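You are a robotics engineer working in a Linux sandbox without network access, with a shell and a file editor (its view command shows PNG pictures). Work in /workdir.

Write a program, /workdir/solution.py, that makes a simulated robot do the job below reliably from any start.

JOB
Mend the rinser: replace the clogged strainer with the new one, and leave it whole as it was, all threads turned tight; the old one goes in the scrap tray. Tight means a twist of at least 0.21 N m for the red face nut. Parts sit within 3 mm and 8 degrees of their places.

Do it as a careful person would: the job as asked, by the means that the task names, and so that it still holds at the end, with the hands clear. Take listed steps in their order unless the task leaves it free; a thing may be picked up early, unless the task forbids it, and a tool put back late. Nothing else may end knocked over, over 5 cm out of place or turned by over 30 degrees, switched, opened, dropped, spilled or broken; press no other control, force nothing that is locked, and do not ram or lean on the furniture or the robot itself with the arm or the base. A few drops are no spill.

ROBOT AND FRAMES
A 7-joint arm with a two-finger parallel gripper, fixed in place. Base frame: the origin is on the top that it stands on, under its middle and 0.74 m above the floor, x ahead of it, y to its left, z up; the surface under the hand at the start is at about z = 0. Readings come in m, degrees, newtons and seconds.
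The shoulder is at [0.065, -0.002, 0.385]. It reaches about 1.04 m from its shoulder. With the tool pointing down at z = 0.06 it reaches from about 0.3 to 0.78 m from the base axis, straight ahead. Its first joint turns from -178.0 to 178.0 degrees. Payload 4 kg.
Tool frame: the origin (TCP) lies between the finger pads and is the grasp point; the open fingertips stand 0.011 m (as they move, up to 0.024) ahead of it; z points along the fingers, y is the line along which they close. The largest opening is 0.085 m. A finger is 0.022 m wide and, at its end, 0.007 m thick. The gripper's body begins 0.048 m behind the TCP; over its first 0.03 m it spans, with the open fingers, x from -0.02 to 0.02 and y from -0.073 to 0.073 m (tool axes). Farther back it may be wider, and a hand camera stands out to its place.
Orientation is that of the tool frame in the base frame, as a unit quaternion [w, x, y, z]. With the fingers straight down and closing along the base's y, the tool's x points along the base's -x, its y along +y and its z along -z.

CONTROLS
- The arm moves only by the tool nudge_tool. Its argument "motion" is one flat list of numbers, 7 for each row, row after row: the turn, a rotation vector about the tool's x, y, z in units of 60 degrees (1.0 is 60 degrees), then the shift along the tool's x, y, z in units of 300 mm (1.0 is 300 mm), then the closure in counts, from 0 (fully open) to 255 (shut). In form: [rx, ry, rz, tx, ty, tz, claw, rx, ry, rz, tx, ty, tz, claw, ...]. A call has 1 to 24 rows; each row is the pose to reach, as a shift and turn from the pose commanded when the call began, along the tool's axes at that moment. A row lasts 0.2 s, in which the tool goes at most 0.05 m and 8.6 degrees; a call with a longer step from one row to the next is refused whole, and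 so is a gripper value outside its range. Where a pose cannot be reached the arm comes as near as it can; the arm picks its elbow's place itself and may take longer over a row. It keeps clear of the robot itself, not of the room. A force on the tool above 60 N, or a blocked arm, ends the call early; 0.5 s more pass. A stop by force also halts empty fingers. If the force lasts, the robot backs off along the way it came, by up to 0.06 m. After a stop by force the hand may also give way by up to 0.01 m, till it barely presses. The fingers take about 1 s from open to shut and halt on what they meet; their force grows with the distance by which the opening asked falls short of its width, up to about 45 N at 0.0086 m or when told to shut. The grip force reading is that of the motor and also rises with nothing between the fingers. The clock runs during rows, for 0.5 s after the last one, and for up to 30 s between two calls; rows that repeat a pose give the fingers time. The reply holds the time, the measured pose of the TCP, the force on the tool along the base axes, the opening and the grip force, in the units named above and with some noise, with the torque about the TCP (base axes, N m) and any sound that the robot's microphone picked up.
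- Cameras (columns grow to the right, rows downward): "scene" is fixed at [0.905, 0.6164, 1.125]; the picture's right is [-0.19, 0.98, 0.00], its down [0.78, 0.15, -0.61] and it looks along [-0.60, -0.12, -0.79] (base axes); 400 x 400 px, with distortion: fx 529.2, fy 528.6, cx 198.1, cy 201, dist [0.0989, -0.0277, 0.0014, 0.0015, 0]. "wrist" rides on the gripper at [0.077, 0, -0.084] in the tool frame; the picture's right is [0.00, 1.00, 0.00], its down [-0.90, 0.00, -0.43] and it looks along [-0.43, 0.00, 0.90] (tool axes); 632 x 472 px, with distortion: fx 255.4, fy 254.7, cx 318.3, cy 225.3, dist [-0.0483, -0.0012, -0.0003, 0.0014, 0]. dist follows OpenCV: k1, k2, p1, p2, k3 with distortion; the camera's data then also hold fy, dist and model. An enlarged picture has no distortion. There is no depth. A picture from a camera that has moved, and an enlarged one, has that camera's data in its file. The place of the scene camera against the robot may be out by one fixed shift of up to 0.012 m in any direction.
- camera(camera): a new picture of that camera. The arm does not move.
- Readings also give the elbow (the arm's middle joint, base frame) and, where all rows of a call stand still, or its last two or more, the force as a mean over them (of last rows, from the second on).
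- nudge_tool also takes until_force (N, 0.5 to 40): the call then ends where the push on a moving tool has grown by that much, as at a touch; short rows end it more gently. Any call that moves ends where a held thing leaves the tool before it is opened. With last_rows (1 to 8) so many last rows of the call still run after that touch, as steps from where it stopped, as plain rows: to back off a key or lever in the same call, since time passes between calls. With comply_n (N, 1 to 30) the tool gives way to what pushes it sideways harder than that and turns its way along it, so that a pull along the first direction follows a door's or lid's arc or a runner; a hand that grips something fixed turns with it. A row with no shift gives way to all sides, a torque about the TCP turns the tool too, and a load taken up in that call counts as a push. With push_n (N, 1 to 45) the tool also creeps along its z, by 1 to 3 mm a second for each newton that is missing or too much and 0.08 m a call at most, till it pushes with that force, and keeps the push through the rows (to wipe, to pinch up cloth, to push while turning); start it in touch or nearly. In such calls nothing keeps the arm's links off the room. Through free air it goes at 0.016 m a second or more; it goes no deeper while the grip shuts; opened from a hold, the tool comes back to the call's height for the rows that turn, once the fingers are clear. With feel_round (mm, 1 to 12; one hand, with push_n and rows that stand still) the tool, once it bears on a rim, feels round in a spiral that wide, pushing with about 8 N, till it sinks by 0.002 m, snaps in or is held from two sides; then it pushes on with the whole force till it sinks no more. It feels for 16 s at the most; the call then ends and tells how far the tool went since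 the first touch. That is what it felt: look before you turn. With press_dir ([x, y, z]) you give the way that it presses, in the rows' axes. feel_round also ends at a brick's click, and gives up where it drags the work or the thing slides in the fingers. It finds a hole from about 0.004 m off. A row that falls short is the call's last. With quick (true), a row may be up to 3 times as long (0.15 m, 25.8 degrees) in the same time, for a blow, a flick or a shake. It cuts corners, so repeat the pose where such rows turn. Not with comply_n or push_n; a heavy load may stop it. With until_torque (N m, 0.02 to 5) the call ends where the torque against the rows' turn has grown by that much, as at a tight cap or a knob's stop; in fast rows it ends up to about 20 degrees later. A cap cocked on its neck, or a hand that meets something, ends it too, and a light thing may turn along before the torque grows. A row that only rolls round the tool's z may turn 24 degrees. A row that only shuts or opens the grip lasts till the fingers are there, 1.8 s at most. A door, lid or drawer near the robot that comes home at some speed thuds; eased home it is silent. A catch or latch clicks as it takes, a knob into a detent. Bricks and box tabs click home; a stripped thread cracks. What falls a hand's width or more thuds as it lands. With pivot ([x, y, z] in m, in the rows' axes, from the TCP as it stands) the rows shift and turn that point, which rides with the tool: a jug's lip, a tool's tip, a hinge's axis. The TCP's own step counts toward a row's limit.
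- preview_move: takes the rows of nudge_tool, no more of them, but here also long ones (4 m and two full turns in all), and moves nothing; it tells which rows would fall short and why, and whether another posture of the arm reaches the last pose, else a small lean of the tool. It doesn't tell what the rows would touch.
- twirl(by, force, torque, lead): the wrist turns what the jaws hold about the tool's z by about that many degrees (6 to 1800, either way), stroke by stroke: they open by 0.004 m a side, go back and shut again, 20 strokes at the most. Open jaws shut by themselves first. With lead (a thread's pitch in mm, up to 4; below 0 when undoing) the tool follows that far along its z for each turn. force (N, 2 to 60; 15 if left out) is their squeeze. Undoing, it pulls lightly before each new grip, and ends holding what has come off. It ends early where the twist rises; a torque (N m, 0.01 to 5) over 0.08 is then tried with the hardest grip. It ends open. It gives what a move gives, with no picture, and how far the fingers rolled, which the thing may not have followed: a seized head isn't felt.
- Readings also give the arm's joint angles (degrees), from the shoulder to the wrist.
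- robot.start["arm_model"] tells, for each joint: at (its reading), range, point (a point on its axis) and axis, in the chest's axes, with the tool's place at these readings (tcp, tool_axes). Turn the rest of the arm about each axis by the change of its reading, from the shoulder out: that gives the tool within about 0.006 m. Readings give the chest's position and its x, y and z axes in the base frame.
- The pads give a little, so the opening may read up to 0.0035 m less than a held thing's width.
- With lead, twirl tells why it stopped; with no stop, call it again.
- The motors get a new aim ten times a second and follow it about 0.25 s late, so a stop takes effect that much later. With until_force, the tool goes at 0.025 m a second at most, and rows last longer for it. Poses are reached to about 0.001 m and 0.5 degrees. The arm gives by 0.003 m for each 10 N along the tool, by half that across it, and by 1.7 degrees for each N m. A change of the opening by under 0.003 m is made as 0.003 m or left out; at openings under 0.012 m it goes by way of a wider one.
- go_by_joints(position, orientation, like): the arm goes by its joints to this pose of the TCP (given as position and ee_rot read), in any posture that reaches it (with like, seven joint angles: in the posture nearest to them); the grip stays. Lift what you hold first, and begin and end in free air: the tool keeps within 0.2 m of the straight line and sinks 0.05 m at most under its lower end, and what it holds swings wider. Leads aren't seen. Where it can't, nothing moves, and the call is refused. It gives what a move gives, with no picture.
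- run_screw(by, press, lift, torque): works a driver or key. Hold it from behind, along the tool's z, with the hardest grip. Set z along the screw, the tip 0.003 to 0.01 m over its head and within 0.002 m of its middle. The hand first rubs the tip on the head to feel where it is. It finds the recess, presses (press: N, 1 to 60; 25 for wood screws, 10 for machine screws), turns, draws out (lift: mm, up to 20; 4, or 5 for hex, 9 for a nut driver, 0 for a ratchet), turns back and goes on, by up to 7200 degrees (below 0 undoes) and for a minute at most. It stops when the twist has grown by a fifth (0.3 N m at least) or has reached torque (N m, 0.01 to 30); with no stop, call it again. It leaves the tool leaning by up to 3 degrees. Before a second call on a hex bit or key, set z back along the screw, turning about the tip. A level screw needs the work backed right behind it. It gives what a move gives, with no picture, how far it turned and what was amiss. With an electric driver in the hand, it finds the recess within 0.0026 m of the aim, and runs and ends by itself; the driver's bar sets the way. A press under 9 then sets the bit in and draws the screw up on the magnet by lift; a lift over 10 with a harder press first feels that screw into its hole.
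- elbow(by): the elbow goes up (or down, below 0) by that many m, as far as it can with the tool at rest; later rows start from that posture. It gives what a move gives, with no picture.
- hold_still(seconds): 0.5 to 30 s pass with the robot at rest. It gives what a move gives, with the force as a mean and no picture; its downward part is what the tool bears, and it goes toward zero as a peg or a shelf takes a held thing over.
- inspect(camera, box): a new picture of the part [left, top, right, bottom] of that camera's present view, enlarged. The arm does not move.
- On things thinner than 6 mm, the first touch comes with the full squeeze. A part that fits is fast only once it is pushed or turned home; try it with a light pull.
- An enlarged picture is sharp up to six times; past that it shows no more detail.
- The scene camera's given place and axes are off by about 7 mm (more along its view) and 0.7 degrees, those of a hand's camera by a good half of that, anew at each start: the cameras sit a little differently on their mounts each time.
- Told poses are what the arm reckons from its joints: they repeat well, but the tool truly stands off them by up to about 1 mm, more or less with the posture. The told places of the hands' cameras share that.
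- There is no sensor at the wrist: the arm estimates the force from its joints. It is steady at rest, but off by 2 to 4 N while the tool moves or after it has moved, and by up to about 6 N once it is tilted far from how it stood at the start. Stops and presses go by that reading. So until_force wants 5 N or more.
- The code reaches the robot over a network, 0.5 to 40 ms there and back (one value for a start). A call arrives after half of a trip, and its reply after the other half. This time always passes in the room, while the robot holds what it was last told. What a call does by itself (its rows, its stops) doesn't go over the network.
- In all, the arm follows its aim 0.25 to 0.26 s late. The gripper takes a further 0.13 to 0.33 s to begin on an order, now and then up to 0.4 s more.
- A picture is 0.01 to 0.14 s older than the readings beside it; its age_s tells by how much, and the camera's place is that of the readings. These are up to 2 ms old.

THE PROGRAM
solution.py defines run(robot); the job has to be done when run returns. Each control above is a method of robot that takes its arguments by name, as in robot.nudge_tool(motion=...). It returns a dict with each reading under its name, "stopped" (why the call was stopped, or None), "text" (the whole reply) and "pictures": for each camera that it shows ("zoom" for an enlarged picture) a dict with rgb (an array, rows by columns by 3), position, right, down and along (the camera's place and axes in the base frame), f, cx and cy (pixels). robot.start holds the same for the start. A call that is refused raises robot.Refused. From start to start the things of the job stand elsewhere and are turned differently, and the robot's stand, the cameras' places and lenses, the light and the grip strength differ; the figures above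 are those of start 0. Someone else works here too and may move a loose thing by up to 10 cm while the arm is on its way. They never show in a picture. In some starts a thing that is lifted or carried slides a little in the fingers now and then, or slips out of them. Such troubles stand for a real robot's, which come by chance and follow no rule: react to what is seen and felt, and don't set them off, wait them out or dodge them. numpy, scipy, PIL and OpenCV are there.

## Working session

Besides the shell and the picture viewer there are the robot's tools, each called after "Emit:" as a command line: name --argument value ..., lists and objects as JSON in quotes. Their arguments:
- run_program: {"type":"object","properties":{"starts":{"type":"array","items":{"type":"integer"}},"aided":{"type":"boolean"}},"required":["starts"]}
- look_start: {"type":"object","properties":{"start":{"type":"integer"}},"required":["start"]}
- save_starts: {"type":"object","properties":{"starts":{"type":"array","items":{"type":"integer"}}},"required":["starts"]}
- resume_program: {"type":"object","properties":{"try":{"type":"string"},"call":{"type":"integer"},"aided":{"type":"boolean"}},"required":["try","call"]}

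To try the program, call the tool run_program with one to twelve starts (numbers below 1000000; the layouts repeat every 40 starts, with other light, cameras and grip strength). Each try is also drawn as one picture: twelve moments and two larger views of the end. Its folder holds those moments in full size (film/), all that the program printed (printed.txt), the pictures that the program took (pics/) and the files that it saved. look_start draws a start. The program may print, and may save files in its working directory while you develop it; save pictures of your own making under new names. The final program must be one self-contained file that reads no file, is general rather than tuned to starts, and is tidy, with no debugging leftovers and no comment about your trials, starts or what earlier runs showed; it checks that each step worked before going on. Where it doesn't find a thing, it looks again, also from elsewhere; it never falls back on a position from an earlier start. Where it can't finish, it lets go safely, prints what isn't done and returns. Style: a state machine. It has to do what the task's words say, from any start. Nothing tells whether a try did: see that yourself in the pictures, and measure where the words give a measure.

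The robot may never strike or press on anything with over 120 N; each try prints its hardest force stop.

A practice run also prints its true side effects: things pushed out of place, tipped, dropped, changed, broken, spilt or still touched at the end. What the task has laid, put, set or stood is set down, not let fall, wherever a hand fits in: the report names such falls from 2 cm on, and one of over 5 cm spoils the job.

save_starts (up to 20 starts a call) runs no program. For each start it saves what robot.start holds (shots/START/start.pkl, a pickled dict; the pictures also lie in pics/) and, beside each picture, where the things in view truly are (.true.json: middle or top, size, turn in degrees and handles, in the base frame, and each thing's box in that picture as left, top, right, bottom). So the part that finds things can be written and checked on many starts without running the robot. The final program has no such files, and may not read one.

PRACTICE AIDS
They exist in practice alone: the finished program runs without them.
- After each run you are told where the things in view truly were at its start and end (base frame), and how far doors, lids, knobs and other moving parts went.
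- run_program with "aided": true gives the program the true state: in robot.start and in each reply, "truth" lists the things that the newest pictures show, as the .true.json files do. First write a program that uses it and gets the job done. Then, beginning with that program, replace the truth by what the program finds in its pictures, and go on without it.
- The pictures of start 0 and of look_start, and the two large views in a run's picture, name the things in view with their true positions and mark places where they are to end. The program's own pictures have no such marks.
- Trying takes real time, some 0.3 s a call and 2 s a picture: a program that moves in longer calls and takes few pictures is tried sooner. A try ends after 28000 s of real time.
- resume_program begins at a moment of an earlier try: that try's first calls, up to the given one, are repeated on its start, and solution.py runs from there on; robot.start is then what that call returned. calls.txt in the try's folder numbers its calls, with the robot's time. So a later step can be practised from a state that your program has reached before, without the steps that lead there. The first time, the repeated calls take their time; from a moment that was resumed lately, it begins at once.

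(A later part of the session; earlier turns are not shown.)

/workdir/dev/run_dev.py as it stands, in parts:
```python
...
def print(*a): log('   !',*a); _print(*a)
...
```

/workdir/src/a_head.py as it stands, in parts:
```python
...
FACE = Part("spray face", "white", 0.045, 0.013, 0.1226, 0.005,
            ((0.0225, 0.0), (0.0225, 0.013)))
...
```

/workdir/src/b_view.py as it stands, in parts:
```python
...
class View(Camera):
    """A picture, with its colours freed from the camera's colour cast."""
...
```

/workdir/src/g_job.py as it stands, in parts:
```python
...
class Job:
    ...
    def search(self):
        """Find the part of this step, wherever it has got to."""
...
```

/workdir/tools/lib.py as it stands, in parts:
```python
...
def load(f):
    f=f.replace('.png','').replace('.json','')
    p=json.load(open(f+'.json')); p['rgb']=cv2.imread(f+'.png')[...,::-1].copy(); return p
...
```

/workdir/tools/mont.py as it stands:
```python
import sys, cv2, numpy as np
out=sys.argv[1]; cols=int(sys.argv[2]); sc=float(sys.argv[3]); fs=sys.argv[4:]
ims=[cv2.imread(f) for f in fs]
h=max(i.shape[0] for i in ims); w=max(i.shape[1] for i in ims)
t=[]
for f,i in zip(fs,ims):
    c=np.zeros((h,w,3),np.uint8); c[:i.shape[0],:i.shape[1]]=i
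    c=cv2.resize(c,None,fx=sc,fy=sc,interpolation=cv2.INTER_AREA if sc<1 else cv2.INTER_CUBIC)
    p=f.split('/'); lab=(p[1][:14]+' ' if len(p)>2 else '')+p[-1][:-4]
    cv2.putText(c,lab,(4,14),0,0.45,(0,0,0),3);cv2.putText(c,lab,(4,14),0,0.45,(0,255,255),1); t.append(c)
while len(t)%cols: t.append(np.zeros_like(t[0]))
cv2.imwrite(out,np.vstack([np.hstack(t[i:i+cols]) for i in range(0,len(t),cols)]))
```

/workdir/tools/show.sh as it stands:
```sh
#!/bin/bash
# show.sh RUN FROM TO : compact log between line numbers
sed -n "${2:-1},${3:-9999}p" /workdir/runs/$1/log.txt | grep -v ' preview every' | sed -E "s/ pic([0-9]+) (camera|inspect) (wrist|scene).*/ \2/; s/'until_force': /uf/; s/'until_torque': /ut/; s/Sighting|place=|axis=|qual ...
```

```bash
cd /workdir; for r in 019_start2 019_start10; do n=$(grep -n "doesn't go onto" runs/$r/log.txt | head -1 | cut -d: -f1); echo == $r; tools/show.sh $r $((n-38)) $((n+1)) 230; done
```

```text
== 019_start2
 > seen <[ 100.2 -393.8 -0.6] [-0. -0.] q0.85>
#183 nudge24 {uf10} t=292.1 [ 0.0997 -0.3937 0.0823] sp=-135 F=[-1.3, -2.3, 1.9] Tz=0.19 op=0.0464 j3=22 
#184 nudge3 {uf10} t=293.3 [ 0.1 -0.3937 0.0682] sp=-135 F=[-2.7, -2.2, 0.9] Tz=0.18 op=0.0464 j3=20 
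#185 inspect
 > seen <[ 100.5 -394. -0.1] [-0. 0.] q0.85>
#186 nudge8 {uf10} t=295.5 [ 0.0997 -0.3939 0.0281] sp=-135 F=[-0.8, -1.6, 0.3] Tz=0.12 op=0.0464 j3=14 
#187 nudge1 t=296.9 [ 0.0999 -0.3938 0.0286] sp=-135 F=[-0.4, -2.2, 0.5] Tz=0.12 op=0.0268 j3=14 
#188 nudge5 t=298.4 [ 0.1007 -0.3939 0.2004] sp=-135 F=[-2.6, -1.6, -1.0] Tz=-0.05 op=0.0268 j3=35 
 > PUT_ON face nut
#190 nudge24 t=303.8 [ 0.0861 -0.5058 0.2002] sp=51 F=[-1.6, -0.5, -0.1] Tz=0.0 op=0.0268 j3=-15 
#191 nudge11 t=306.5 [ 0.0774 -0.5489 0.1999] sp=124 F=[-1.6, -1.5, 0.3] Tz=0.16 op=0.0268 j3=-33 
#192 nudge2 t=307.4 [ 0.077 -0.5489 0.1866] sp=124 F=[-0.7, -0.7, 0.9] Tz=0.18 op=0.0268 j3=-33 
#193 inspect
 > tip <[ 113.9 -523.1 146.5] [ 0. -0.] q1.00> [ 0.0003 -0.0003 -0. ]
#194 inspect
#195 hold_ {'seconds': 0.5} t=309.2 [ 0.077 -0.5489 0.1868] sp=124 F=[-0.7, -0.6, 0.9] Tz=0.17 op=0.0268 j3=-33 
 > hold <[-3.2 -0.3 25. ] [28.6 -0. ]v q0.64>
#196 nudge4 t=310.5 [ 0.106 -0.5289 0.1819] sp=121 ln=[ 17.5 -24.1] F=[-3.9, -1.6, 2.7] Tz=0.11 op=0.0268 j3=-44 
#197 nudge2 t=311.4 [ 0.1059 -0.5295 0.1768] sp=121 ln=[ 17.5 -24.1] F=[-2.5, -2.1, 3.9] Tz=0.1 op=0.0268 j3=-44 
 > aim [-0.3559 -0.4388 6.9802]
#198 inspect
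#199 hold_ {'seconds': 0.5} t=313.1 [ 0.1059 -0.5294 0.1768] sp=121 ln=[ 17.4 -24. ] F=[-2.7, -2.2, 3.7] Tz=0.11 op=0.0268 j3=-44 
 > hold <[-4.3 -0.5 25.4] [28.7 0. ]v q0.67>
#200 nudge1 t=313.9 [ 0.106 -0.5294 0.1767] sp=121 ln=[ 17.3 -23.9] F=[-4.0, -2.4, 6.7] Tz=0.13 op=0.0268 j3=-44 
 > aim [-1.0349 -0.7548 5.9953]
#201 nudge2 t=314.8 [ 0.1059 -0.5299 0.1765] sp=121 ln=[ 17.5 -24. ] F=[-4.9, -1.1, 13.5] Tz=0.11 op=0.0268 j3=-44 
 > aim [-1.1044 -1.1849 5.8201]
#202 nudge7 {uf6} t=316.0 [ 0.1056 -0.5293 0.1767] sp=121 ln=[ 17.4 -23.9] F=[-2.7, -0.8, 4.5] Tz=0.14 op=0.0268 j3=-44 STOP in row 3: the force on the tool changed by as much as was asked; the commanded pos 
 > depth [-0.0015 -0.0006 0.0091]
#203 nudge3 {'push_n': 10, 'feel_round': 3, 'press_dir': [-0.49285064435179915, 0.004578946842226317, 0.8701018765683894]} t=324.1 [ 0.1028 -0.5297 0.1712] sp=120 ln=[ 17. -24.4] F=[-3.5, -1.0, 2.6] Tz=0.16 op=0.0268 j3=-43 STOP i
#204 nudge5 {uf6} t=325.3 [ 0.1028 -0.5297 0.1712] sp=120 ln=[ 17. -24.4] F=[-3.3, -0.8, 1.8] Tz=0.13 op=0.0268 j3=-43 STOP in row 4: the force on the tool changed by as much as was asked; the commanded pos 
 > depth [ 0. -0. 0.0036]
#205 nudge3 {'push_n': 10, 'feel_round': 3, 'press_dir': [-0.49637150073289893, -0.00011198454613264852, 0.8681102007922908]} t=332.8 [ 0.1034 -0.5316 0.1712] sp=119 ln=[ 17.7 -24.9] F=[-5.4, 0.2, 3.5] Tz=0.1 op=0.0268 j3=-42 STOP
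#206 nudge5 {uf6} t=334.1 [ 0.1033 -0.5316 0.1712] sp=120 ln=[ 17.6 -24.8] F=[-4.2, -0.9, 2.6] Tz=0.12 op=0.0268 j3=-42 STOP in row 4: the force on the tool changed by as much as was asked; the commanded pos 
 > depth [-0.0001 -0.0001 0.0037]
#207 nudge3 {'push_n': 10, 'feel_round': 3, 'press_dir': [-0.5057540188186147, 0.0087746913117564, 0.8626331069702831]} t=351.3 [ 0.1029 -0.5314 0.1706] sp=120 ln=[ 17.7 -25.8] F=[-5.8, -1.6, 10.9] Tz=0.21 op=0.0268 j3=-42 ['the t
#208 nudge1 t=352.0 [ 0.104 -0.5301 0.1951] sp=119 ln=[ 17.5 -25.9] F=[-2.3, -1.5, 0.4] Tz=0.18 op=0.0268 j3=-42 
 ! put_on: the face nut doesn't go onto the stem
 > PUT_ON face nut
== 019_start10
#158 inspect
 > seen <[570.6 213.5 -0.2] [-0. 0.] q1.00>
#159 nudge8 {uf10} t=253.4 [0.5706 0.2128 0.0232] sp=-105 F=[-0.4, 0.6, -0.6] Tz=0.21 op=0.0759 j3=2 
#160 nudge1 t=255.5 [0.5705 0.2127 0.024 ] sp=-105 F=[0.5, 1.5, 0.3] Tz=0.07 op=0.0559 j3=2 
#161 nudge6 t=257.4 [0.5712 0.2135 0.2008] sp=-105 F=[-0.2, 0.0, -2.9] Tz=-0.11 op=0.0567 j3=3 
 > PUT_ON bumper ring
#163 nudge18 t=261.6 [0.5626 0.3161 0.2001] sp=-0 F=[1.7, -1.1, -0.6] Tz=0.08 op=0.0567 j3=-25 
#164 nudge2 t=262.5 [0.5626 0.3158 0.1825] sp=0 F=[-0.1, 0.6, 0.1] Tz=0.25 op=0.0567 j3=-24 
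#165 inspect
 > tip <[599.8 339.5 146.5] [ 0. -0.] q1.00> [ 0.0001 -0.0002 -0. ]
#166 inspect
#167 hold_ {'seconds': 0.5} t=263.7 [0.5626 0.3159 0.1826] sp=0 F=[-0.2, 0.6, 0.0] Tz=0.25 op=0.0567 j3=-24 
 > hold <[-1.1 0. 24.6] [-1.2 0.1]v q0.84>
 > face <[561.7 315.2 176.5] [-0. 0.1] q1.00> [0.0001 0. 0.0184]
#168 nudge2 t=264.7 [0.6014 0.3404 0.1829] sp=0 ln=[-0.8 1. ] F=[-1.3, -0.3, -1.8] Tz=0.07 op=0.0567 j3=-24 
#169 nudge6 t=266.4 [0.6007 0.3396 0.1599] sp=0 F=[-0.4, 1.3, -1.4] Tz=0.08 op=0.0567 j3=-23 
 > aim [-0.0093 -0.5546 7.2535]
#170 inspect
#171 hold_ {'seconds': 0.5} t=267.9 [0.6003 0.3396 0.1596] sp=0 F=[-0.7, 1.2, -2.1] Tz=0.11 op=0.0567 j3=-23 
 > hold <[-0.9 -0. 23. ] [2.8 4.1]v q0.84>
 > face <[599.8 339. 154. ] [ 0.1 -0.2] q1.00> [ 0.0003 -0.0001 0.0173]
#172 nudge1 t=268.8 [0.6002 0.3398 0.1561] sp=0 ln=[-0.5 0.1] F=[0.0, 1.3, -0.8] Tz=0.1 op=0.0567 j3=-23 
 > aim [-0.13 -0.3636 3.9697]
#173 nudge1 t=269.5 [0.6004 0.34 0.1535] sp=0 ln=[-0.6 -0. ] F=[0.9, 1.1, -1.4] Tz=0.14 op=0.0567 j3=-24 
 > aim [ 0.084 -0.1713 1.3694]
#174 nudge5 {uf6} t=271.0 [0.6003 0.341 0.1453] sp=0 ln=[-0.6 -0. ] F=[0.8, 0.9, -0.2] Tz=0.14 op=0.0567 j3=-24 
#175 nudge12 {uf6} t=273.9 [0.5992 0.3403 0.1304] sp=0 ln=[-1.7 -3.7] F=[0.7, 1.1, 0.4] Tz=0.11 op=0.0567 j3=-22 STOP in row 12: the force on the tool changed by as much as was asked; the commanded po 
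#176 nudge4 {uf6} t=275.1 [0.5994 0.3411 0.1309] sp=-0 ln=[-1.9 -4.6] F=[0.8, -0.1, 0.6] Tz=0.1 op=0.0567 j3=-21 STOP in row 3: the force on the tool changed by as much as was asked; the commanded pos 
 > depth [0.0007 0.0004 0.0028]
#177 nudge3 {'push_n': 10, 'feel_round': 3, 'press_dir': [-0.05022937361169261, -0.07068963966709599, 0.996232896902282]} t=292.2 [0.5997 0.3413 0.1309] sp=0 ln=[-1.8 -4.8] F=[1.5, 0.5, 6.6] Tz=-0.12 op=0.0567 j3=-20 ['the tool we
#178 nudge4 {uf6} t=293.5 [0.599 0.3404 0.1306] sp=1 ln=[-2.2 -4.3] F=[2.1, -1.8, 1.7] Tz=0.06 op=0.0567 j3=-20 STOP in row 4: the force on the tool changed by as much as was asked; the commanded pos 
 > depth [-0.0009 -0.0011 0.0025]
#179 nudge3 {'push_n': 10, 'feel_round': 3, 'press_dir': [-0.04307920207388725, -0.0731145342261458, 0.9963927173728094]} t=310.7 [0.598 0.3409 0.13 ] sp=-1 ln=[-1.9 -2.8] F=[9.6, -0.8, 4.7] Tz=0.13 op=0.0567 j3=-19 ['the tool wen
#180 nudge4 {uf6} t=312.1 [0.598 0.341 0.1302] sp=0 ln=[-1.2 -3.9] F=[1.1, 0.5, -2.3] Tz=0.06 op=0.0567 j3=-19 STOP in row 4: the force on the tool changed by as much as was asked; the commanded pos 
 > depth [0.0005 0.0004 0.0021]
#181 nudge3 {'push_n': 10, 'feel_round': 3, 'press_dir': [-0.04630268555576223, -0.05522320294577086, 0.9973998491912532]} t=320.9 [0.6002 0.3417 0.13 ] sp=1 ln=[-1.6 -2.7] F=[-0.6, 0.9, -0.9] Tz=0.1 op=0.0567 j3=-19 STOP in row 3
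#182 nudge2 t=322.0 [0.5998 0.3419 0.1997] sp=1 ln=[-1.5 -2.9] F=[-1.1, 0.3, 0.0] Tz=-0.08 op=0.0567 j3=-20 
 ! put_on: the bumper ring doesn't go onto the stem
 > PUT_ON bumper ring
```

```bash
cd /workdir; for r in runs/018_start* runs/019_start*; do echo == $r; grep -B2 '> hold' $r/log.txt | grep -v '^--' | paste - - - | sed -E 's/ +/ /g' | python3 -c "
import sys,re
for l in sys.stdin:
    a,b,c=l.split('\t')
    pic=re.search(r'pic(\d+)',a)
    tcp=re.search(r't=\S+ \[([^\]]*)\]',b)
    if not(pic and tcp): continue
    p=[float(x) for x in tcp.group(1).split()]
    best=[]
    for m in re.finditer(r'(\w+)\[([^\]]*)\]/(\S+)',a):
        q=[float(x) for x in m.group(2).split(',')]
        d=[round((q[i]-p[i])*1000,1) for i in range(3)]
        if sum(x*x for x in d)<30**2: best.append((m.group(1),d,m.group(3)))
    print(pic.group(1),best,c.strip()[7:])
"; done | cut -c1-170
```

```text
== runs/018_start0
24 [('new', [0.6, 3.5, -20.4], '0')] <[-1.8 -0.7 27. ] [10. -0.1]v q0.89>
25 [('new', [0.7, 3.5, -19.5], '0')] <[-1.8 -0.6 27.1] [10.7 0. ]v q0.83>
38 [('fac', [0.8, -0.1, -20.5], '0')] <[-0.4 -0.4 29. ] [0. 1.3]v q0.83>
39 [('fac', [0.2, 0.1, -20.8], '1')] <[ 0.2 -0.2 29.1] [-0.4 0.1]v q0.71>
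== runs/018_start18
24 [('new', [7.9, 4.8, -21.5], '0')] <[-5.3 -0.7 29.6] [26.5 -0. ]v q0.88>
25 [('new', [8.0, 4.4, -21.3], '0')] <[-5.4 -0.6 29.9] [26.7 0.4]v q0.88>
38 [('fac', [1.0, 0.2, -19.8], '0')] <[-1. -0.3 28.4] [-0. 0.]v q0.82>
39 [('fac', [0.4, -0.2, -19.8], '1')] <[-1.2 -0.5 28.3] [ 0.6 -0.2]v q0.81>
== runs/018_start2
== runs/018_start5
24 [('new', [0.7, 1.4, -24.4], '0')] <[-3.2 0.7 31.8] [ 9.7 -1.2]v q0.85>
25 [('new', [-0.1, 1.2, -24.6], '1')] <[-3.7 0.8 32.2] [10.4 -1.4]v q0.79>
44 [('fac', [1.2, 0.3, -18.8], '0')] <[-1.7 0.2 27.9] [-0.1 -0.4]v q0.82>
45 [('fac', [1.6, -0.1, -18.9], '1')] <[-1.3 0.2 27.8] [-0.5 -1.6]v q0.82>
== runs/019_start1
15 [('fac', [-0.5, 0.1, -19.4], '0')] <[-0.3 0.1 28.2] [-0.3 -0.1]v q0.71>
17 [('bum', [0.1, 0.6, -13.3], '0'), ('spr', [0.1, 0.6, 0.7], '0')] <[-0.1 -0.4 24.8] [-1.7 0.3]v q0.84>
19 [('clo', [-0.1, 0.1, -19.9], '0')] <[7.1 1. 9.8] [28.7 -0. ]v q0.26>
24 [('new', [0.7, 7.2, -21.2], '0')] <[-3. 0.2 28.9] [19.3 0.1]v q0.86>
25 [('new', [1.0, 7.1, -20.9], '0')] <[-2.9 0.2 29.1] [19.5 0. ]v q0.85>
31 [('bum', [-0.8, -0.6, -13.4], '0'), ('spr', [0.2, -0.6, 0.6], '0')] <[-5.5 0.2 29.7] [11.6 0.4]v q0.85>
32 [('bum', [-0.1, -0.5, -13.3], '1'), ('spr', [-0.1, -0.5, 0.7], '1')] <[-3.2 -0.1 30.1] [-2.2 -0. ]v q0.82>
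38 [('fac', [-0.4, 0.2, -20.3], '0')] <[-0.2 0.2 28.8] [-0.1 -0.3]v q0.82>
39 [('fac', [-0.4, 0.1, -20.8], '1')] <[-0.3 0.2 29.2] [-0.4 0. ]v q0.71>
== runs/019_start10
15 [('fac', [-0.2, -0.3, -19.7], '0')] <[ 0.1 0.2 28.6] [-0.2 -0.1]v q0.71>
17 [('bum', [0.3, -1.1, -13.3], '0'), ('spr', [0.3, -1.1, 0.7], '0')] <[ 0.6 0.1 25.5] [-2. -0.4]v q0.87>
19 [('clo', [-0.1, 0.1, -19.8], '0')] <[ 9.9 -0.5 1.9] [-17.6 3.2]v q0.38>
24 [('new', [0.0, -0.4, -19.0], '0')] <[ 0.1 0.1 26.7] [-0. 0.1]v q0.72>
25 [('new', [0.6, -0.4, -19.1], '0')] <[ 0.2 0.2 26.7] [-0. 0.1]v q0.75>
31 [('bum', [-0.6, 0.1, -13.6], '0'), ('spr', [-0.6, 0.1, 0.4], '0')] <[-1.1 0. 24.6] [-1.2 0.1]v q0.84>
32 [('bum', [-0.3, -0.6, -12.6], '0'), ('spr', [-0.3, -0.6, 1.4], '0')] <[-0.9 -0. 23. ] [2.8 4.1]v q0.84>
34 [('bum', [1.3, -0.6, -13.2], '4'), ('spr', [0.3, -1.6, 0.8], '4')] <[-0.8 -0.4 23.3] [3.1 4.1]v q0.78>
35 [('bum', [0.3, -0.4, -13.0], '0'), ('spr', [0.3, -1.4, 1.0], '0')] <[-0.9 -0.2 23. ] [3. 4.2]v q0.80>
41 [('fac', [0.1, -0.6, -18.9], '0')] <[-0.6 -0.2 27.4] [-0.1 -0. ]v q0.82>
42 [('fac', [-0.1, -0.4, -18.6], '0')] <[ 0.1 -0.2 28. ] [ 0.1 -0. ]v q0.75>
== runs/019_start11
15 [('fac', [0.3, 1.0, -19.6], '0')] <[-1.1 0.8 28.5] [ 0.2 -0.3]v q0.74>
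17 [('bum', [-0.1, 0.8, -12.4], '0'), ('spr', [0.9, -0.2, 1.6], '0')] <[-0.2 -0.1 24.2] [-0.9 -0.3]v q0.84>
19 [('clo', [0.2, -0.1, -19.3], '0')] <[-0.6 0.3 17.1] [-38. 4.9]v q0.51>
21 [('clo', [5.4, -0.6, -19.0], '15')] <[-6.1 1.4 28.5] [-41.9 -6.6]v q0.43>
26 [('new', [-0.1, -0.4, -19.8], '0')] <[-0.9 0.2 26.9] [0.8 0.1]v q0.75>
27 [('new', [0.5, -0.5, -19.3], '1')] <[-0.8 -0.1 27. ] [0.9 0. ]v q0.78>
33 [('bum', [0.2, 0.0, -12.2], '0'), ('spr', [0.2, 0.0, 1.8], '0')] <[-0.1 0. 23.1] [-0.4 -0.2]v q0.82>
34 [('bum', [-0.4, -0.6, -13.4], '0'), ('spr', [0.6, 0.4, 0.6], '0')] <[-0.3 0.1 24.3] [ 0.1 -0.1]v q0.80>
40 [('fac', [0.2, 0.1, -20.4], '0')] <[-0. -0. 28.7] [-0.8 -0.2]v q0.79>
41 [('fac', [0.0, 0.0, -20.4], '0')] <[-0.2 0.3 29.2] [ 0.4 -0.1]v q0.83>
== runs/019_start2
15 [('fac', [-0.3, 0.1, -19.5], '0')] <[ 0. -0.1 28.5] [-0. 0.]v q0.75>
17 [('bum', [0.3, -0.2, -14.5], '0'), ('spr', [0.3, 0.8, -0.5], '0')] <[ 0.3 -0.1 25.9] [-1.7 0. ]v q0.89>
19 [('clo', [1.5, -3.7, -18.2], '10')] <[ 8.4 -0.4 24.2] [22.8 0.3]v q0.25>
24 [('new', [-0.1, 0.5, -19.4], '0')] <[-1. 0.1 26.6] [0.6 0. ]v q0.86>
25 [('new', [0.1, 0.4, -19.6], '1')] <[-0.9 -0.2 26.7] [0.5 0. ]v q0.88>
31 [('bum', [0.1, 0.3, -12.6], '0'), ('spr', [0.1, 0.3, 1.4], '0')] <[-1.5 0. 24.3] [-1.3 -0. ]v q0.89>
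32 [('bum', [-0.8, 0.9, -13.5], '0'), ('spr', [-0.8, 0.9, 0.5], '0')] <[-1.5 0. 24.9] [-1. -0.]v q0.91>
38 [('fac', [-1.0, -1.1, -19.8], '0')] <[-3.2 -0.3 25. ] [28.6 -0. ]v q0.64>
39 [('fac', [7.1, 5.4, -17.8], '29')] <[-4.3 -0.5 25.4] [28.7 0. ]v q0.67>
41 [('fac', [6.8, 4.7, -17.4], '29')] <[-0.8 -0.2 27.7] [ 0.3 -0.2]v q0.69>
42 [('fac', [-1.1, -1.4, -19.1], '1')] <[-0.9 0.1 27.9] [ 0.9 -0.2]v q0.71>
== runs/019_start3
15 [('fac', [0.6, -0.2, -19.4], '0')] <[ 0. 0.2 28.8] [0.6 0.4]v q0.71>
17 [('bum', [0.0, 0.3, -13.9], '0'), ('spr', [0.0, -0.7, 0.1], '0')] <[-1.3 -0.1 24.6] [-0.7 0.1]v q0.89>
19 [('clo', [-0.1, -0.1, -20.0], '0')] <[20.6 -1. -6.3] [-52.4 2.6]v q0.46>
== runs/019_start4
15 [('fac', [-0.3, 0.6, -19.8], '0')] <[ 0.5 0.3 29. ] [ 0.2 -0.8]v q0.72>
17 [('bum', [1.0, -0.5, -13.6], '0'), ('spr', [0.0, -0.5, 0.4], '0')] <[-0.7 -0.1 26.3] [-1.5 -0.3]v q0.80>
19 [('clo', [1.7, 3.6, -19.1], '10')] <[-0.5 -0. 29.5] [-3.8 -0.5]v q0.57>
24 [('new', [-0.1, -0.7, -18.5], '0')] <[-0.7 -0.1 26.1] [0.8 0.4]v q0.93>
25 [('new', [0.2, -0.7, -18.0], '1')] <[-0.5 -0. 25.9] [0.5 0.5]v q0.82>
31 [('bum', [0.1, 0.3, -12.7], '0'), ('spr', [0.1, 0.3, 1.3], '0')] <[-4.3 -0.1 30.8] [ 6. -0.8]v q0.76>
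32 [('bum', [-0.2, -0.5, -13.1], '0'), ('spr', [-0.2, 0.5, 0.9], '0')] <[-2.6 0.1 29.3] [ 1.4 -0.9]v q0.84>
38 [('fac', [0.7, -0.5, -20.4], '0')] <[-0. -0. 29.1] [ 0.6 -0.7]v q0.75>
39 [('fac', [0.1, -0.3, -20.3], '1')] <[ 0.1 -0.2 29. ] [ 0.7 -0.7]v q0.72>
== runs/019_start6
140 [('fac', [-0.4, -0.1, -16.9], '180')] <[-0.8 0.5 31. ] [ 1.2 -0.8]v q0.74>
142 [('bum', [-0.3, 0.6, -17.7], '0'), ('spr', [-0.3, 0.6, -3.7], '0')] <[-0.4 -0.2 29.7] [-1.4 0. ]v q0.84>
144 [('clo', [-0.4, -0.7, -18.8], '0')] <[ 3.3 1.7 17.5] [ 9.1 -0.3]v q0.32>
149 [('new', [0.2, -0.7, -19.0], '0')] <[ 0.1 0.1 26.8] [1. 0.2]v q0.71>
150 [('new', [-0.3, 0.1, -19.4], '1')] <[-0.1 0.1 26.9] [0.6 0.4]v q0.72>
156 [('bum', [0.3, -0.3, -15.9], '0'), ('spr', [0.3, -0.3, -1.9], '0')] <[-2.7 0.2 30.5] [9.9 0.4]v q0.70>
157 [('bum', [-0.2, 1.3, -16.8], '0'), ('spr', [-0.2, 1.3, -2.8], '0')] <[-0.7 -0.6 29.4] [ 2.1 -0.3]v q0.71>
== runs/019_start7
15 [('fac', [0.3, 1.1, -20.3], '0')] <[-0.8 0.2 28.7] [-0. 0.]v q0.72>
17 [('bum', [-0.1, 0.8, -13.7], '0'), ('spr', [-0.1, 0.8, 0.3], '0')] <[-0.1 -0.3 24.5] [-0.9 0.1]v q0.84>
19 [('clo', [-0.4, 0.4, -19.7], '0')] <[13.3 0.1 -0.2] [-36.6 -0.2]v q0.39>
24 [('new', [2.3, 5.6, -21.9], '0')] <[-4.4 0.4 29.1] [19.2 0.4]v q0.78>
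25 [('new', [1.4, 5.4, -21.8], '0')] <[-4.5 0.1 29.2] [19.1 0.3]v q0.85>
31 [('bum', [-0.4, -0.3, -12.7], '0'), ('spr', [-0.4, -0.3, 1.3], '0')] <[-0.9 0.5 23.9] [-0.7 -0.1]v q0.80>
32 [('bum', [-0.1, -0.4, -11.1], '1'), ('spr', [-0.1, -0.4, 2.9], '1')] <[-0.8 0.6 21.7] [ 0.9 -0.2]v q0.73>
38 [('fac', [-0.2, -0.2, -19.5], '1')] <[ 0.6 0.1 28.8] [-0.3 -0.2]v q0.83>
39 [('fac', [0.0, 0.0, -20.4], '1')] <[ 0.4 -0.1 29.2] [-0.5 -0.2]v q0.79>
== runs/019_start8
15 [('fac', [-0.6, 1.1, -19.8], '0')] <[-1. 0.3 28.1] [-0.3 -0. ]v q0.76>
17 [('bum', [-1.1, 1.0, -12.9], '0'), ('spr', [-1.1, 1.0, 1.1], '0')] <[-0.4 -0.2 25.2] [-1.5 -0.3]v q0.91>
19 [('clo', [-0.7, 0.6, -19.5], '0')] <[-8.6 0.4 21.1] [-20.5 1. ]v q0.31>
24 [('new', [-0.4, 2.6, -18.0], '1')] <[-2.3 0.5 25.5] [ 9.6 -0.2]v q0.82>
25 [('new', [-1.0, 2.4, -18.2], '0')] <[-2.4 0.5 26.2] [10.1 -0.2]v q0.83>
31 [('bum', [-0.9, 0.7, -11.7], '0'), ('spr', [-0.9, 1.7, 2.3], '0')] <[ 0.1 0.5 23.9] [-1.6 -0.2]v q0.84>
32 [('bum', [-0.4, 0.4, -11.6], '0'), ('spr', [-0.4, 0.4, 2.4], '0')] <[-0.7 0.8 23.8] [-0.4 -0.3]v q0.84>
38 [('fac', [-1.1, 0.4, -20.0], '0')] <[-0.3 0.3 28.4] [-0.6 -0.1]v q0.79>
39 [('fac', [-1.2, 0.1, -19.9], '1')] <[-0.5 -0.1 29.1] [-0.6 -0. ]v q0.85>
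== runs/019_start9
15 [('fac', [-0.6, -0.2, -19.4], '0')] <[ 0.6 0.5 28.3] [-0.8 0.3]v q0.75>
17 [('bum', [-0.7, -0.5, -12.7], '0'), ('spr', [-0.7, -0.5, 1.3], '0')] <[-0.2 0.4 24.3] [-0.5 0.5]v q0.91>
19 [('clo', [1.1, 0.3, -18.2], '0')] <[ 3.8 1. 29.3] [-19.5 -1.7]v q0.42>
24 [('new', [-0.9, -0.3, -18.7], '0')] <[-0.3 0.4 25.9] [0.6 0.4]v q0.88>
25 [('new', [-1.1, -0.6, -18.7], '1')] <[ 0.1 0. 25.9] [0.6 0.5]v q0.89>
31 [('bum', [-0.2, -0.3, -11.8], '0'), ('spr', [-0.2, -0.3, 2.2], '0')] <[ 0.4 0.4 23.5] [-0.6 0.4]v q0.91>
32 [('bum', [0.3, -0.2, -12.1], '0'), ('spr', [0.3, -0.2, 1.9], '0')] <[ 0.3 0.1 24. ] [-0.1 0.3]v q0.82>
38 [('fac', [-0.3, -0.4, -19.4], '1')] <[-0.5 0.4 28.7] [ 0. -0.1]v q0.72>
39 [('fac', [-0.3, 0.0, -20.5], '1')] <[-0.4 0.4 29. ] [ 1.2 -0.6]v q0.71>
```

```bash
cd /workdir; n=$(grep -n '> PARK' runs/019_start6/log.txt | head -1 | cut -d: -f1); sed -n "$((n-5)),$((n+42))p" runs/019_start6/log.txt | grep -v 'preview every' | sed -E "s/ +/ /g; s/ (bum|spr|clo|new)\[[^ ]*//g" | cut -c1-260; grep survey runs/019_start6/log.txt | cut -c1-400; ls runs/019_start6 runs/019_start6/film | head -40
```

```text
#76 nudge1 t=127.5 [0.551 0.3396 0.1717] sp=-120 ln=[ 0. -0.2] F=[-1.5, -0.6, 1.2] Tz=-0.19 op=0.0383 gf=0 j3=49 j7=-92 
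#77 nudge1 t=128.8 [0.5499 0.3397 0.1719] sp=-120 ln=[-0. 0.2] F=[-3.4, -1.6, 3.0] Tz=-0.22 op=0.0275 gf=40 j3=49 j7=-92 
#78 nudge16 t=132.9 [0.5499 0.3397 0.1724] sp=120 ln=[-0. -0.2] F=[0.1, 1.3, 1.8] Tz=-0.18 op=0.0275 gf=39 j3=-40 j7=97 
#79 nudge7 {'until_force': 7} t=134.8 [0.5508 0.3395 0.1845] sp=120 ln=[-0.1 -0.2] F=[-0.4, 0.6, -0.5] Tz=-0.18 op=0.0275 gf=39 j3=-40 j7=97 
#80 nudge1 t=135.5 [0.5504 0.3391 0.199 ] sp=120 ln=[-0.1 -0.2] F=[-1.4, 0.0, 2.6] Tz=-0.13 op=0.0275 gf=40 j3=-40 j7=98 
 > PARK face nut
#82 nudge7 t=137.5 [0.4428 0.2654 0.1997] sp=135 ln=[ 0.1 -0. ] F=[0.8, -0.1, 3.3] Tz=-0.26 op=0.0275 gf=40 j3=-46 j7=102 
#83 pic14 camera wrist fac[0.443,0.265,0.18]/0
#84 nudge4 t=138.9 [0.4436 0.2661 0.0633] sp=135 ln=[ 0.1 -0.1] F=[-0.7, -2.0, 2.5] Tz=-0.12 op=0.0259 gf=1 j3=-34 j7=93 
#85 pic15 inspect wrist fac[0.463,0.266,0.02]/103
#86 hold_ {'seconds': 0.5} t=140.5 [0.4434 0.2656 0.0633] sp=135 ln=[ 0.1 -0. ] F=[-0.4, -1.5, 2.1] Tz=-0.16 op=0.0 gf=32 j3=-34 j7=93 
 ! the face nut slipped out; looking for it
 > SEARCH face nut
#87 nudge1 t=142.6 [0.4434 0.2656 0.0633] sp=135 ln=[ 0.1 -0. ] F=[-0.4, -1.5, 2.1] Tz=-0.17 op=0.0853 gf=0 j3=-34 j7=93 
#88 nudge4 t=144.1 [0.4436 0.2656 0.2002] sp=135 ln=[ 0.1 -0.1] F=[-0.5, -1.2, 1.0] Tz=-0.06 op=0.0853 gf=0 j3=-46 j7=103 
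#89 pic16 camera wrist fac[0.507,0.264,0.009]/180
 > PICK_UP face nut
#91 nudge21 t=149.7 [0.5005 0.2547 0.1996] sp=31 ln=[ 24.4 -13.9] F=[-2.6, -2.2, 0.0] Tz=-0.38 op=0.0464 gf=0 j3=-32 j7=37 
#92 pic17 camera wrist fac[0.507,0.264,0.009]/180
#93 pic18 inspect wrist fac[0.507,0.264,0.009]/180
 > seen <[507.7 264.8 -1.4] [-0. -0.] q0.79>
#94 nudge24 {'until_force': 10} t=155.2 [0.5025 0.2557 0.0837] sp=31 ln=[ 24.4 -14. ] F=[-0.2, -2.1, 2.1] Tz=-0.1 op=0.0464 gf=0 j3=-24 j7=39 
#95 nudge3 {'until_force': 10} t=156.2 [0.5025 0.2556 0.0696] sp=31 ln=[ 24.4 -14. ] F=[-0.9, -1.7, -0.6] Tz=-0.17 op=0.0464 gf=0 j3=-24 j7=39 
#96 pic19 inspect wrist fac[0.507,0.264,0.009]/180
 > seen <[507.3 264.8 -3. ] [ 0. -0.] q0.60>
#97 nudge9 {'until_force': 10} t=158.6 [0.5027 0.2558 0.0285] sp=31 ln=[ 24.4 -14. ] F=[0.8, -0.8, 0.4] Tz=-0.26 op=0.0464 gf=0 j3=-22 j7=40 
#98 nudge1 t=159.9 [0.5027 0.2559 0.0285] sp=31 ln=[ 24.4 -14. ] F=[0.8, -0.8, 0.5] Tz=-0.27 op=0.0275 gf=40 j3=-22 j7=40 
#99 nudge5 t=161.4 [0.5016 0.2552 0.2008] sp=31 ln=[ 24.3 -13.9] F=[0.5, -1.1, -1.1] Tz=-0.14 op=0.0275 gf=40 j3=-33 j7=35 
 > PARK face nut
#101 nudge6 t=163.2 [0.4587 0.2336 0.2005] sp=15 ln=[ 19.8 -19.7] F=[0.1, 0.0, 0.9] Tz=-0.28 op=0.0275 gf=40 j3=-20 j7=24 
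#102 pic20 camera wrist fac[0.466,0.24,0.181]/180
#104 nudge6 t=165.0 [0.4893 0.2139 0.2002] sp=31 ln=[ 23.7 -15.7] F=[-0.8, -0.4, -0.1] Tz=-0.43 op=0.0275 gf=39 j3=-35 j7=35 
#105 pic21 camera wrist fac[0.495,0.222,0.18]/180
#107 nudge6 t=166.7 [0.5238 0.2023 0.2001] sp=46 ln=[ 26.2 -10.2] F=[-0.9, -1.2, 0.8] Tz=-0.26 op=0.0275 gf=40 j3=-44 j7=47 
#108 pic22 camera wrist fac[0.527,0.211,0.18]/180
#110 nudge6 t=168.5 [0.5595 0.2002 0.2002] sp=61 ln=[27.9 -3.7] F=[-0.8, -2.4, 0.6] Tz=-0.34 op=0.0275 gf=40 j3=-49 j7=59 
#111 pic23 camera wrist fac[0.561,0.21,0.18]/180
#113 nudge6 t=170.3 [0.5952 0.2071 0.1997] sp=76 ln=[28. 3.] F=[-1.6, -2.0, 0.0] Tz=-0.36 op=0.0275 gf=40 j3=-53 j7=72 
#114 pic24 camera wrist fac[0.594,0.217,0.18]/180
#116 nudge9 t=172.7 [0.4167 0.2392 0.1998] sp=46 ln=[27.6 -5.3] F=[-0.3, -3.6, -1.3] Tz=-0.2 op=0.0275 gf=40 j3=-47 j7=47 
   > survey [0.0010381770924862096, 0.001039827677136123, -0.00113004248532432, 0.1932047939544999, -0.0676772172215578, 0.060879716041013804] [0.5501607109725438, 0.3398603119357255, 0.0] [0.273  0.3299 0.    ] [([0.7054, 0.231 , 0.    ])] True
runs/019_start6:
calls.txt
film
film.png
log.txt
pics
printed.txt
solution.py

runs/019_start6/film:
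00_0s.png
01_25s.png
02_48s.png
03_82s.png
04_104s.png
05_133s.png
06_169s.png
07_209s.png
08_260s.png
09_362s.png
10_447s.png
11_549s.png
```

```bash
cd /workdir; ls runs/019_start6/pics | grep png | sed -n 14,24p; cat runs/019_start6/printed.txt | tail -12 | cut -c1-250; python3 tools/mont.py /tmp/m.png 3 0.7 runs/019_start6/pics/015_*.png runs/019_start6/pics/016_*.png runs/019_start6/pics/019_*.png runs/019_start10/pics/0{28,30,37}_*.png
```

```text
029_wrist.png
030_zoom.png
105_wrist.png
107_zoom.png
112_wrist.png
116_wrist.png
117_zoom.png
120_zoom.png
127_wrist.png
130_wrist.png
133_wrist.png
the face nut slipped out; looking for it
put_on: no way there for the arm
put_on: no way there for the arm
put_on: no way there for the arm
put_on: no way there for the arm
put_on: no way there for the arm
put_on: no way there for the arm
put_on: no way there for the arm
put_on: no way there for the arm
put_on: no way there for the arm
put_on: no way there for the arm
not done: screw the face nut on tight[ WARN:0@0.025] global loadsave.cpp:275 findDecoder imread_('runs/019_start6/pics/019_*.png'): can't open/read file: check file path/integrity
[ WARN:0@0.025] global loadsave.cpp:275 findDecoder imread_('runs/019_start10/pics/028_*.png'): can't open/read file: check file path/integrity
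[ WARN:0@0.034] global loadsave.cpp:275 findDecoder imread_('runs/019_start10/pics/037_*.png'): can't open/read file: check file path/integrity
Traceback (most recent call last):
  File "/workdir/tools/mont.py", line 4, in <module>
    h=max(i.shape[0] for i in ims); w=max(i.shape[1] for i in ims)
  File "/workdir/tools/mont.py", line 4, in <genexpr>
    h=max(i.shape[0] for i in ims); w=max(i.shape[1] for i in ims)
          ^^^^^^^
AttributeError: 'NoneType' object has no attribute 'shape'
```

View /tmp/m.png

```text
The path /tmp/m.png does not exist. Please provide a valid path.
```

```bash
cd /workdir; ls runs/019_start6/pics | grep png | tr '\n' ' ' | cut -c1-1500; echo; ls runs/019_start10/pics | grep png | tr '\n' ' '; echo; head -3 runs/019_start6/calls.txt | cut -c1-200; grep -n 'inspect\|camera' runs/019_start6/calls.txt | sed -n 13,20p | cut -c1-150
```

```text
000_scene.png 000_wrist.png 003_wrist.png 006_wrist.png 007_zoom.png 011_wrist.png 012_zoom.png 015_wrist.png 016_zoom.png 020_wrist.png 021_zoom.png 024_wrist.png 025_zoom.png 029_wrist.png 030_zoom.png 105_wrist.png 107_zoom.png 112_wrist.png 116_wrist.png 117_zoom.png 120_zoom.png 127_wrist.png 130_wrist.png 133_wrist.png 137_wrist.png 140_wrist.png 143_wrist.png 146_wrist.png 149_wrist.png 153_wrist.png 156_wrist.png 159_wrist.png 162_wrist.png 165_wrist.png 169_wrist.png 172_wrist.png 175_wrist.png 178_wrist.png 181_wrist.png 185_wrist.png 188_wrist.png 191_wrist.png 194_wrist.png 197_wrist.png 200_wrist.png 204_wrist.png 207_wrist.png 210_wrist.png 213_wrist.png 216_wrist.png 219_wrist.png 223_wrist.png 226_wrist.png 229_wrist.png 232_wrist.png 235_wrist.png 238_wrist.png 241_wrist.png 245_wrist.png 248_wrist.png 251_wrist.png 254_wrist.png 257_wrist.png 260_wrist.png 263_wrist.png 267_wrist.png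 270_wrist.png 273_wrist.png 276_wrist.png 279_wrist.png 282_wrist.png 286_wrist.png 289_wrist.png 292_wrist.png 295_wrist.png 298_wrist.png 301_wrist.png 304_wrist.png 307_wrist.png 311_wrist.png 314_wrist.png 317_wrist.png 320_wrist.png 323_wrist.png 326_wrist.png 329_wrist.png 332_wrist.png 336_wrist.png 339_wrist.png 342_wrist.png 345_wrist.png 348_wrist.png 351_wrist.png 355_wrist.png 361_wrist.png 365_wrist.png 368_wrist.png 371_wrist.png 374_wrist.png 377_wrist.png 380_wrist.png 383_wrist.png 386_wrist.png 389_wrist.png 392_wrist.png 396_wrist.png 399_wrist.png 402_wrist.p

000_scene.png 000_wrist.png 003_wrist.png 006_wrist.png 007_zoom.png 011_wrist.png 012_zoom.png 015_wrist.png 016_zoom.png 020_wrist.png 021_zoom.png 024_wrist.png 025_zoom.png 029_wrist.png 030_zoom.png 105_wrist.png 107_zoom.png 125_wrist.png 127_zoom.png 144_wrist.png 146_zoom.png 155_wrist.png 156_zoom.png 159_zoom.png 167_zoom.png 168_zoom.png 172_zoom.png 180_zoom.png 184_wrist.png 185_zoom.png 189_zoom.png 196_zoom.png 197_zoom.png 202_zoom.png 220_zoom.png 221_zoom.png 226_zoom.png 240_zoom.png 244_wrist.png 245_zoom.png 248_zoom.png 257_zoom.png 258_zoom.png 262_zoom.png 327_zoom.png 
1 0.1 s preview_move
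2 2.6 s nudge_tool
3 2.6 s camera
27:27 18.3 s inspect
83:83 137.5 s camera
85:85 138.9 s inspect
89:89 144.1 s camera
92:92 149.7 s camera
93:93 149.8 s inspect
96:96 156.3 s inspect
102:102 163.2 s camera
```

```bash
cd /workdir; cat > tools/pic.py <<'E'
#!/usr/bin/env python3
# pic.py RUN k k ... : file names of the k-th pictures (as in log 'picK')
import sys,glob,os
fs=sorted((f for f in glob.glob(f'/workdir/runs/{sys.argv[1]}/pics/*.png') if not os.path.basename(f).startswith('000')),key=lambda f:int(os.path.basename(f).split('_')[0]))
print(*[fs[int(k)-1] for k in sys.argv[2:]])
E
chmod +x tools/pic.py
python3 tools/mont.py /tmp/m.png 3 0.7 $(tools/pic.py 019_start6 15 16 19) $(tools/pic.py 019_start10 28 40 38)
```

```text
(no output)
```

View /tmp/m.png

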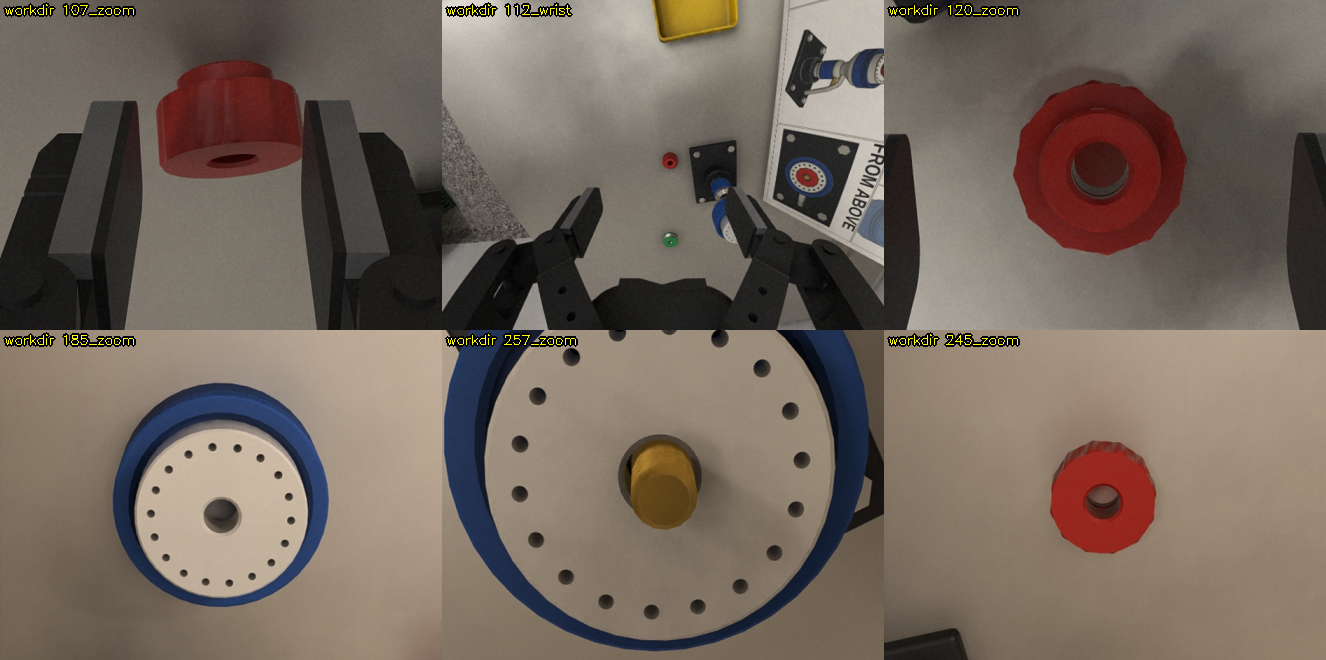

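```bash
cd /workdir
python3 tools/mont.py /tmp/m.png 3 0.7 $(tools/pic.py 019_start10 19 22 23 26) $(tools/pic.py 019_start3 19) $(tools/pic.py 019_start9 19)
```

```text
(no output)
```

View /tmp/m.png

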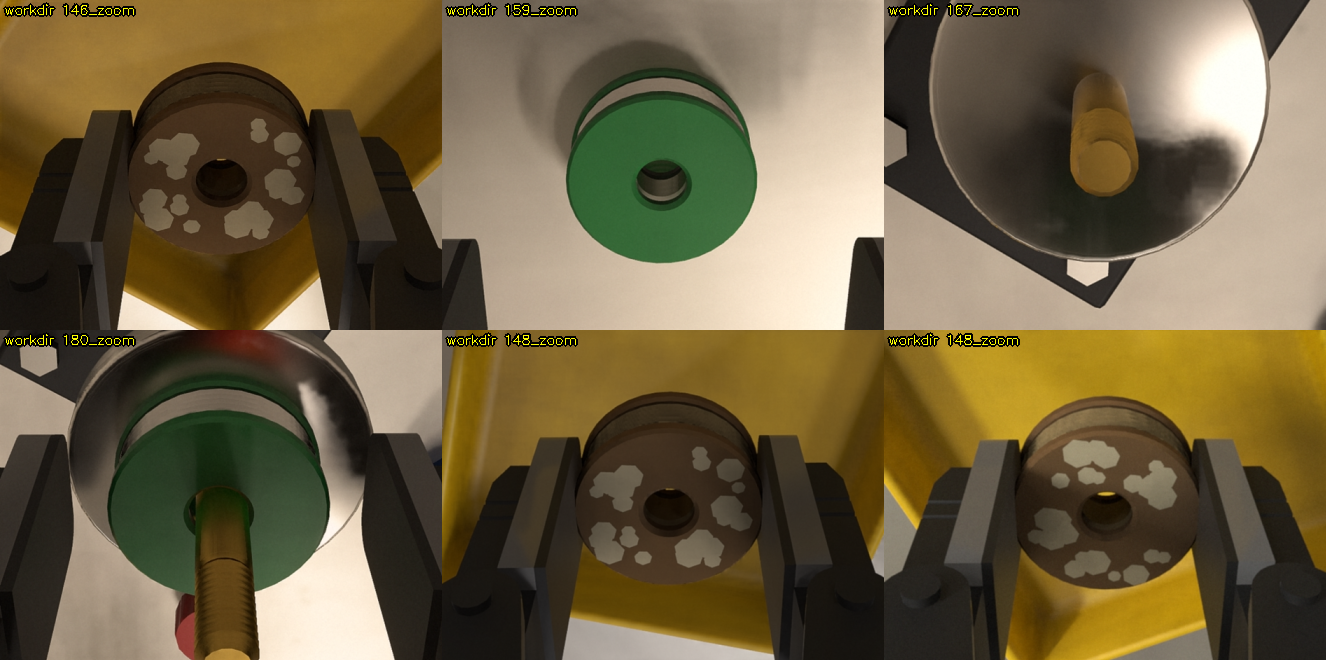

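```bash
cd /workdir/tools; cat > t_col.py <<'E'
from lib import *
import subprocess
for s in (1,2,3,4,7,8,9,10,11):
    run=f'/workdir/runs/019_start{s}'
    f=subprocess.check_output(['./pic.py',f'019_start{s}','19']).decode().strip()
    cast=View(load(f'{run}/pics/000_wrist')).cast
    v=View(load(f),cast)
    t=v.redness+1j*v.blueness; hue=np.angle(t,deg=True)%360; mag=abs(t)
    def st(m): return f'h{np.percentile(hue[m],[3,50,97]).round()} m{np.percentile(mag[m],[3,50,97]).round(2)}'
    yy,xx=np.mgrid[:472,:632]; r=np.hypot(xx-316,(yy-255)*1.25)
    top=(r>45)&(r<60)&(mag>.3); side=(abs(xx-316)<60)&(yy>104)&(yy<125); tray=(yy<60)&(mag>.5)
    print(s,'top',st(top),'side',st(side),'tray',st(tray))
E
python3 t_col.py
```

```text
1 top h[302. 306. 310.] m[0.31 0.34 0.46] side h[290. 299. 306.] m[0.33 0.44 0.64] tray h[281. 284. 286.] m[0.55 0.62 0.75]
2 top h[297. 305. 313.] m[0.31 0.36 0.43] side h[289. 296. 308.] m[0.3  0.35 0.49] tray h[276. 278. 282.] m[0.83 1.28 2.25]
3 top h[302. 305. 308.] m[0.32 0.34 0.41] side h[290. 292. 304.] m[0.33 0.37 0.54] tray h[277. 281. 285.] m[0.69 0.9  1.87]
4 top h[302. 307. 313.] m[0.31 0.36 0.4 ] side h[291. 294. 307.] m[0.3  0.34 0.44] tray h[276. 278. 283.] m[0.86 1.24 2.18]
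7 top h[300. 305. 311.] m[0.32 0.36 0.41] side h[289. 293. 306.] m[0.33 0.38 0.54] tray h[279. 281. 287.] m[0.53 0.87 1.  ]
8 top h[302. 306. 310.] m[0.31 0.34 0.51] side h[286. 300. 306.] m[0.34 0.46 0.74] tray h[280. 284. 288.] m[0.54 0.68 0.95]
9 top h[301. 306. 311.] m[0.31 0.36 0.4 ] side h[291. 296. 307.] m[0.3  0.35 0.55] tray h[276. 278. 282.] m[0.95 1.37 1.99]
10 top h[301. 305. 310.] m[0.32 0.34 0.45] side h[288. 293. 305.] m[0.32 0.39 0.57] tray h[280. 283. 286.] m[0.52 0.66 0.9 ]
11 top h[304. 307. 310.] m[0.32 0.34 0.39] side h[291. 294. 306.] m[0.33 0.36 0.47] tray h[280. 281. 287.] m[0.53 0.84 1.  ]
```

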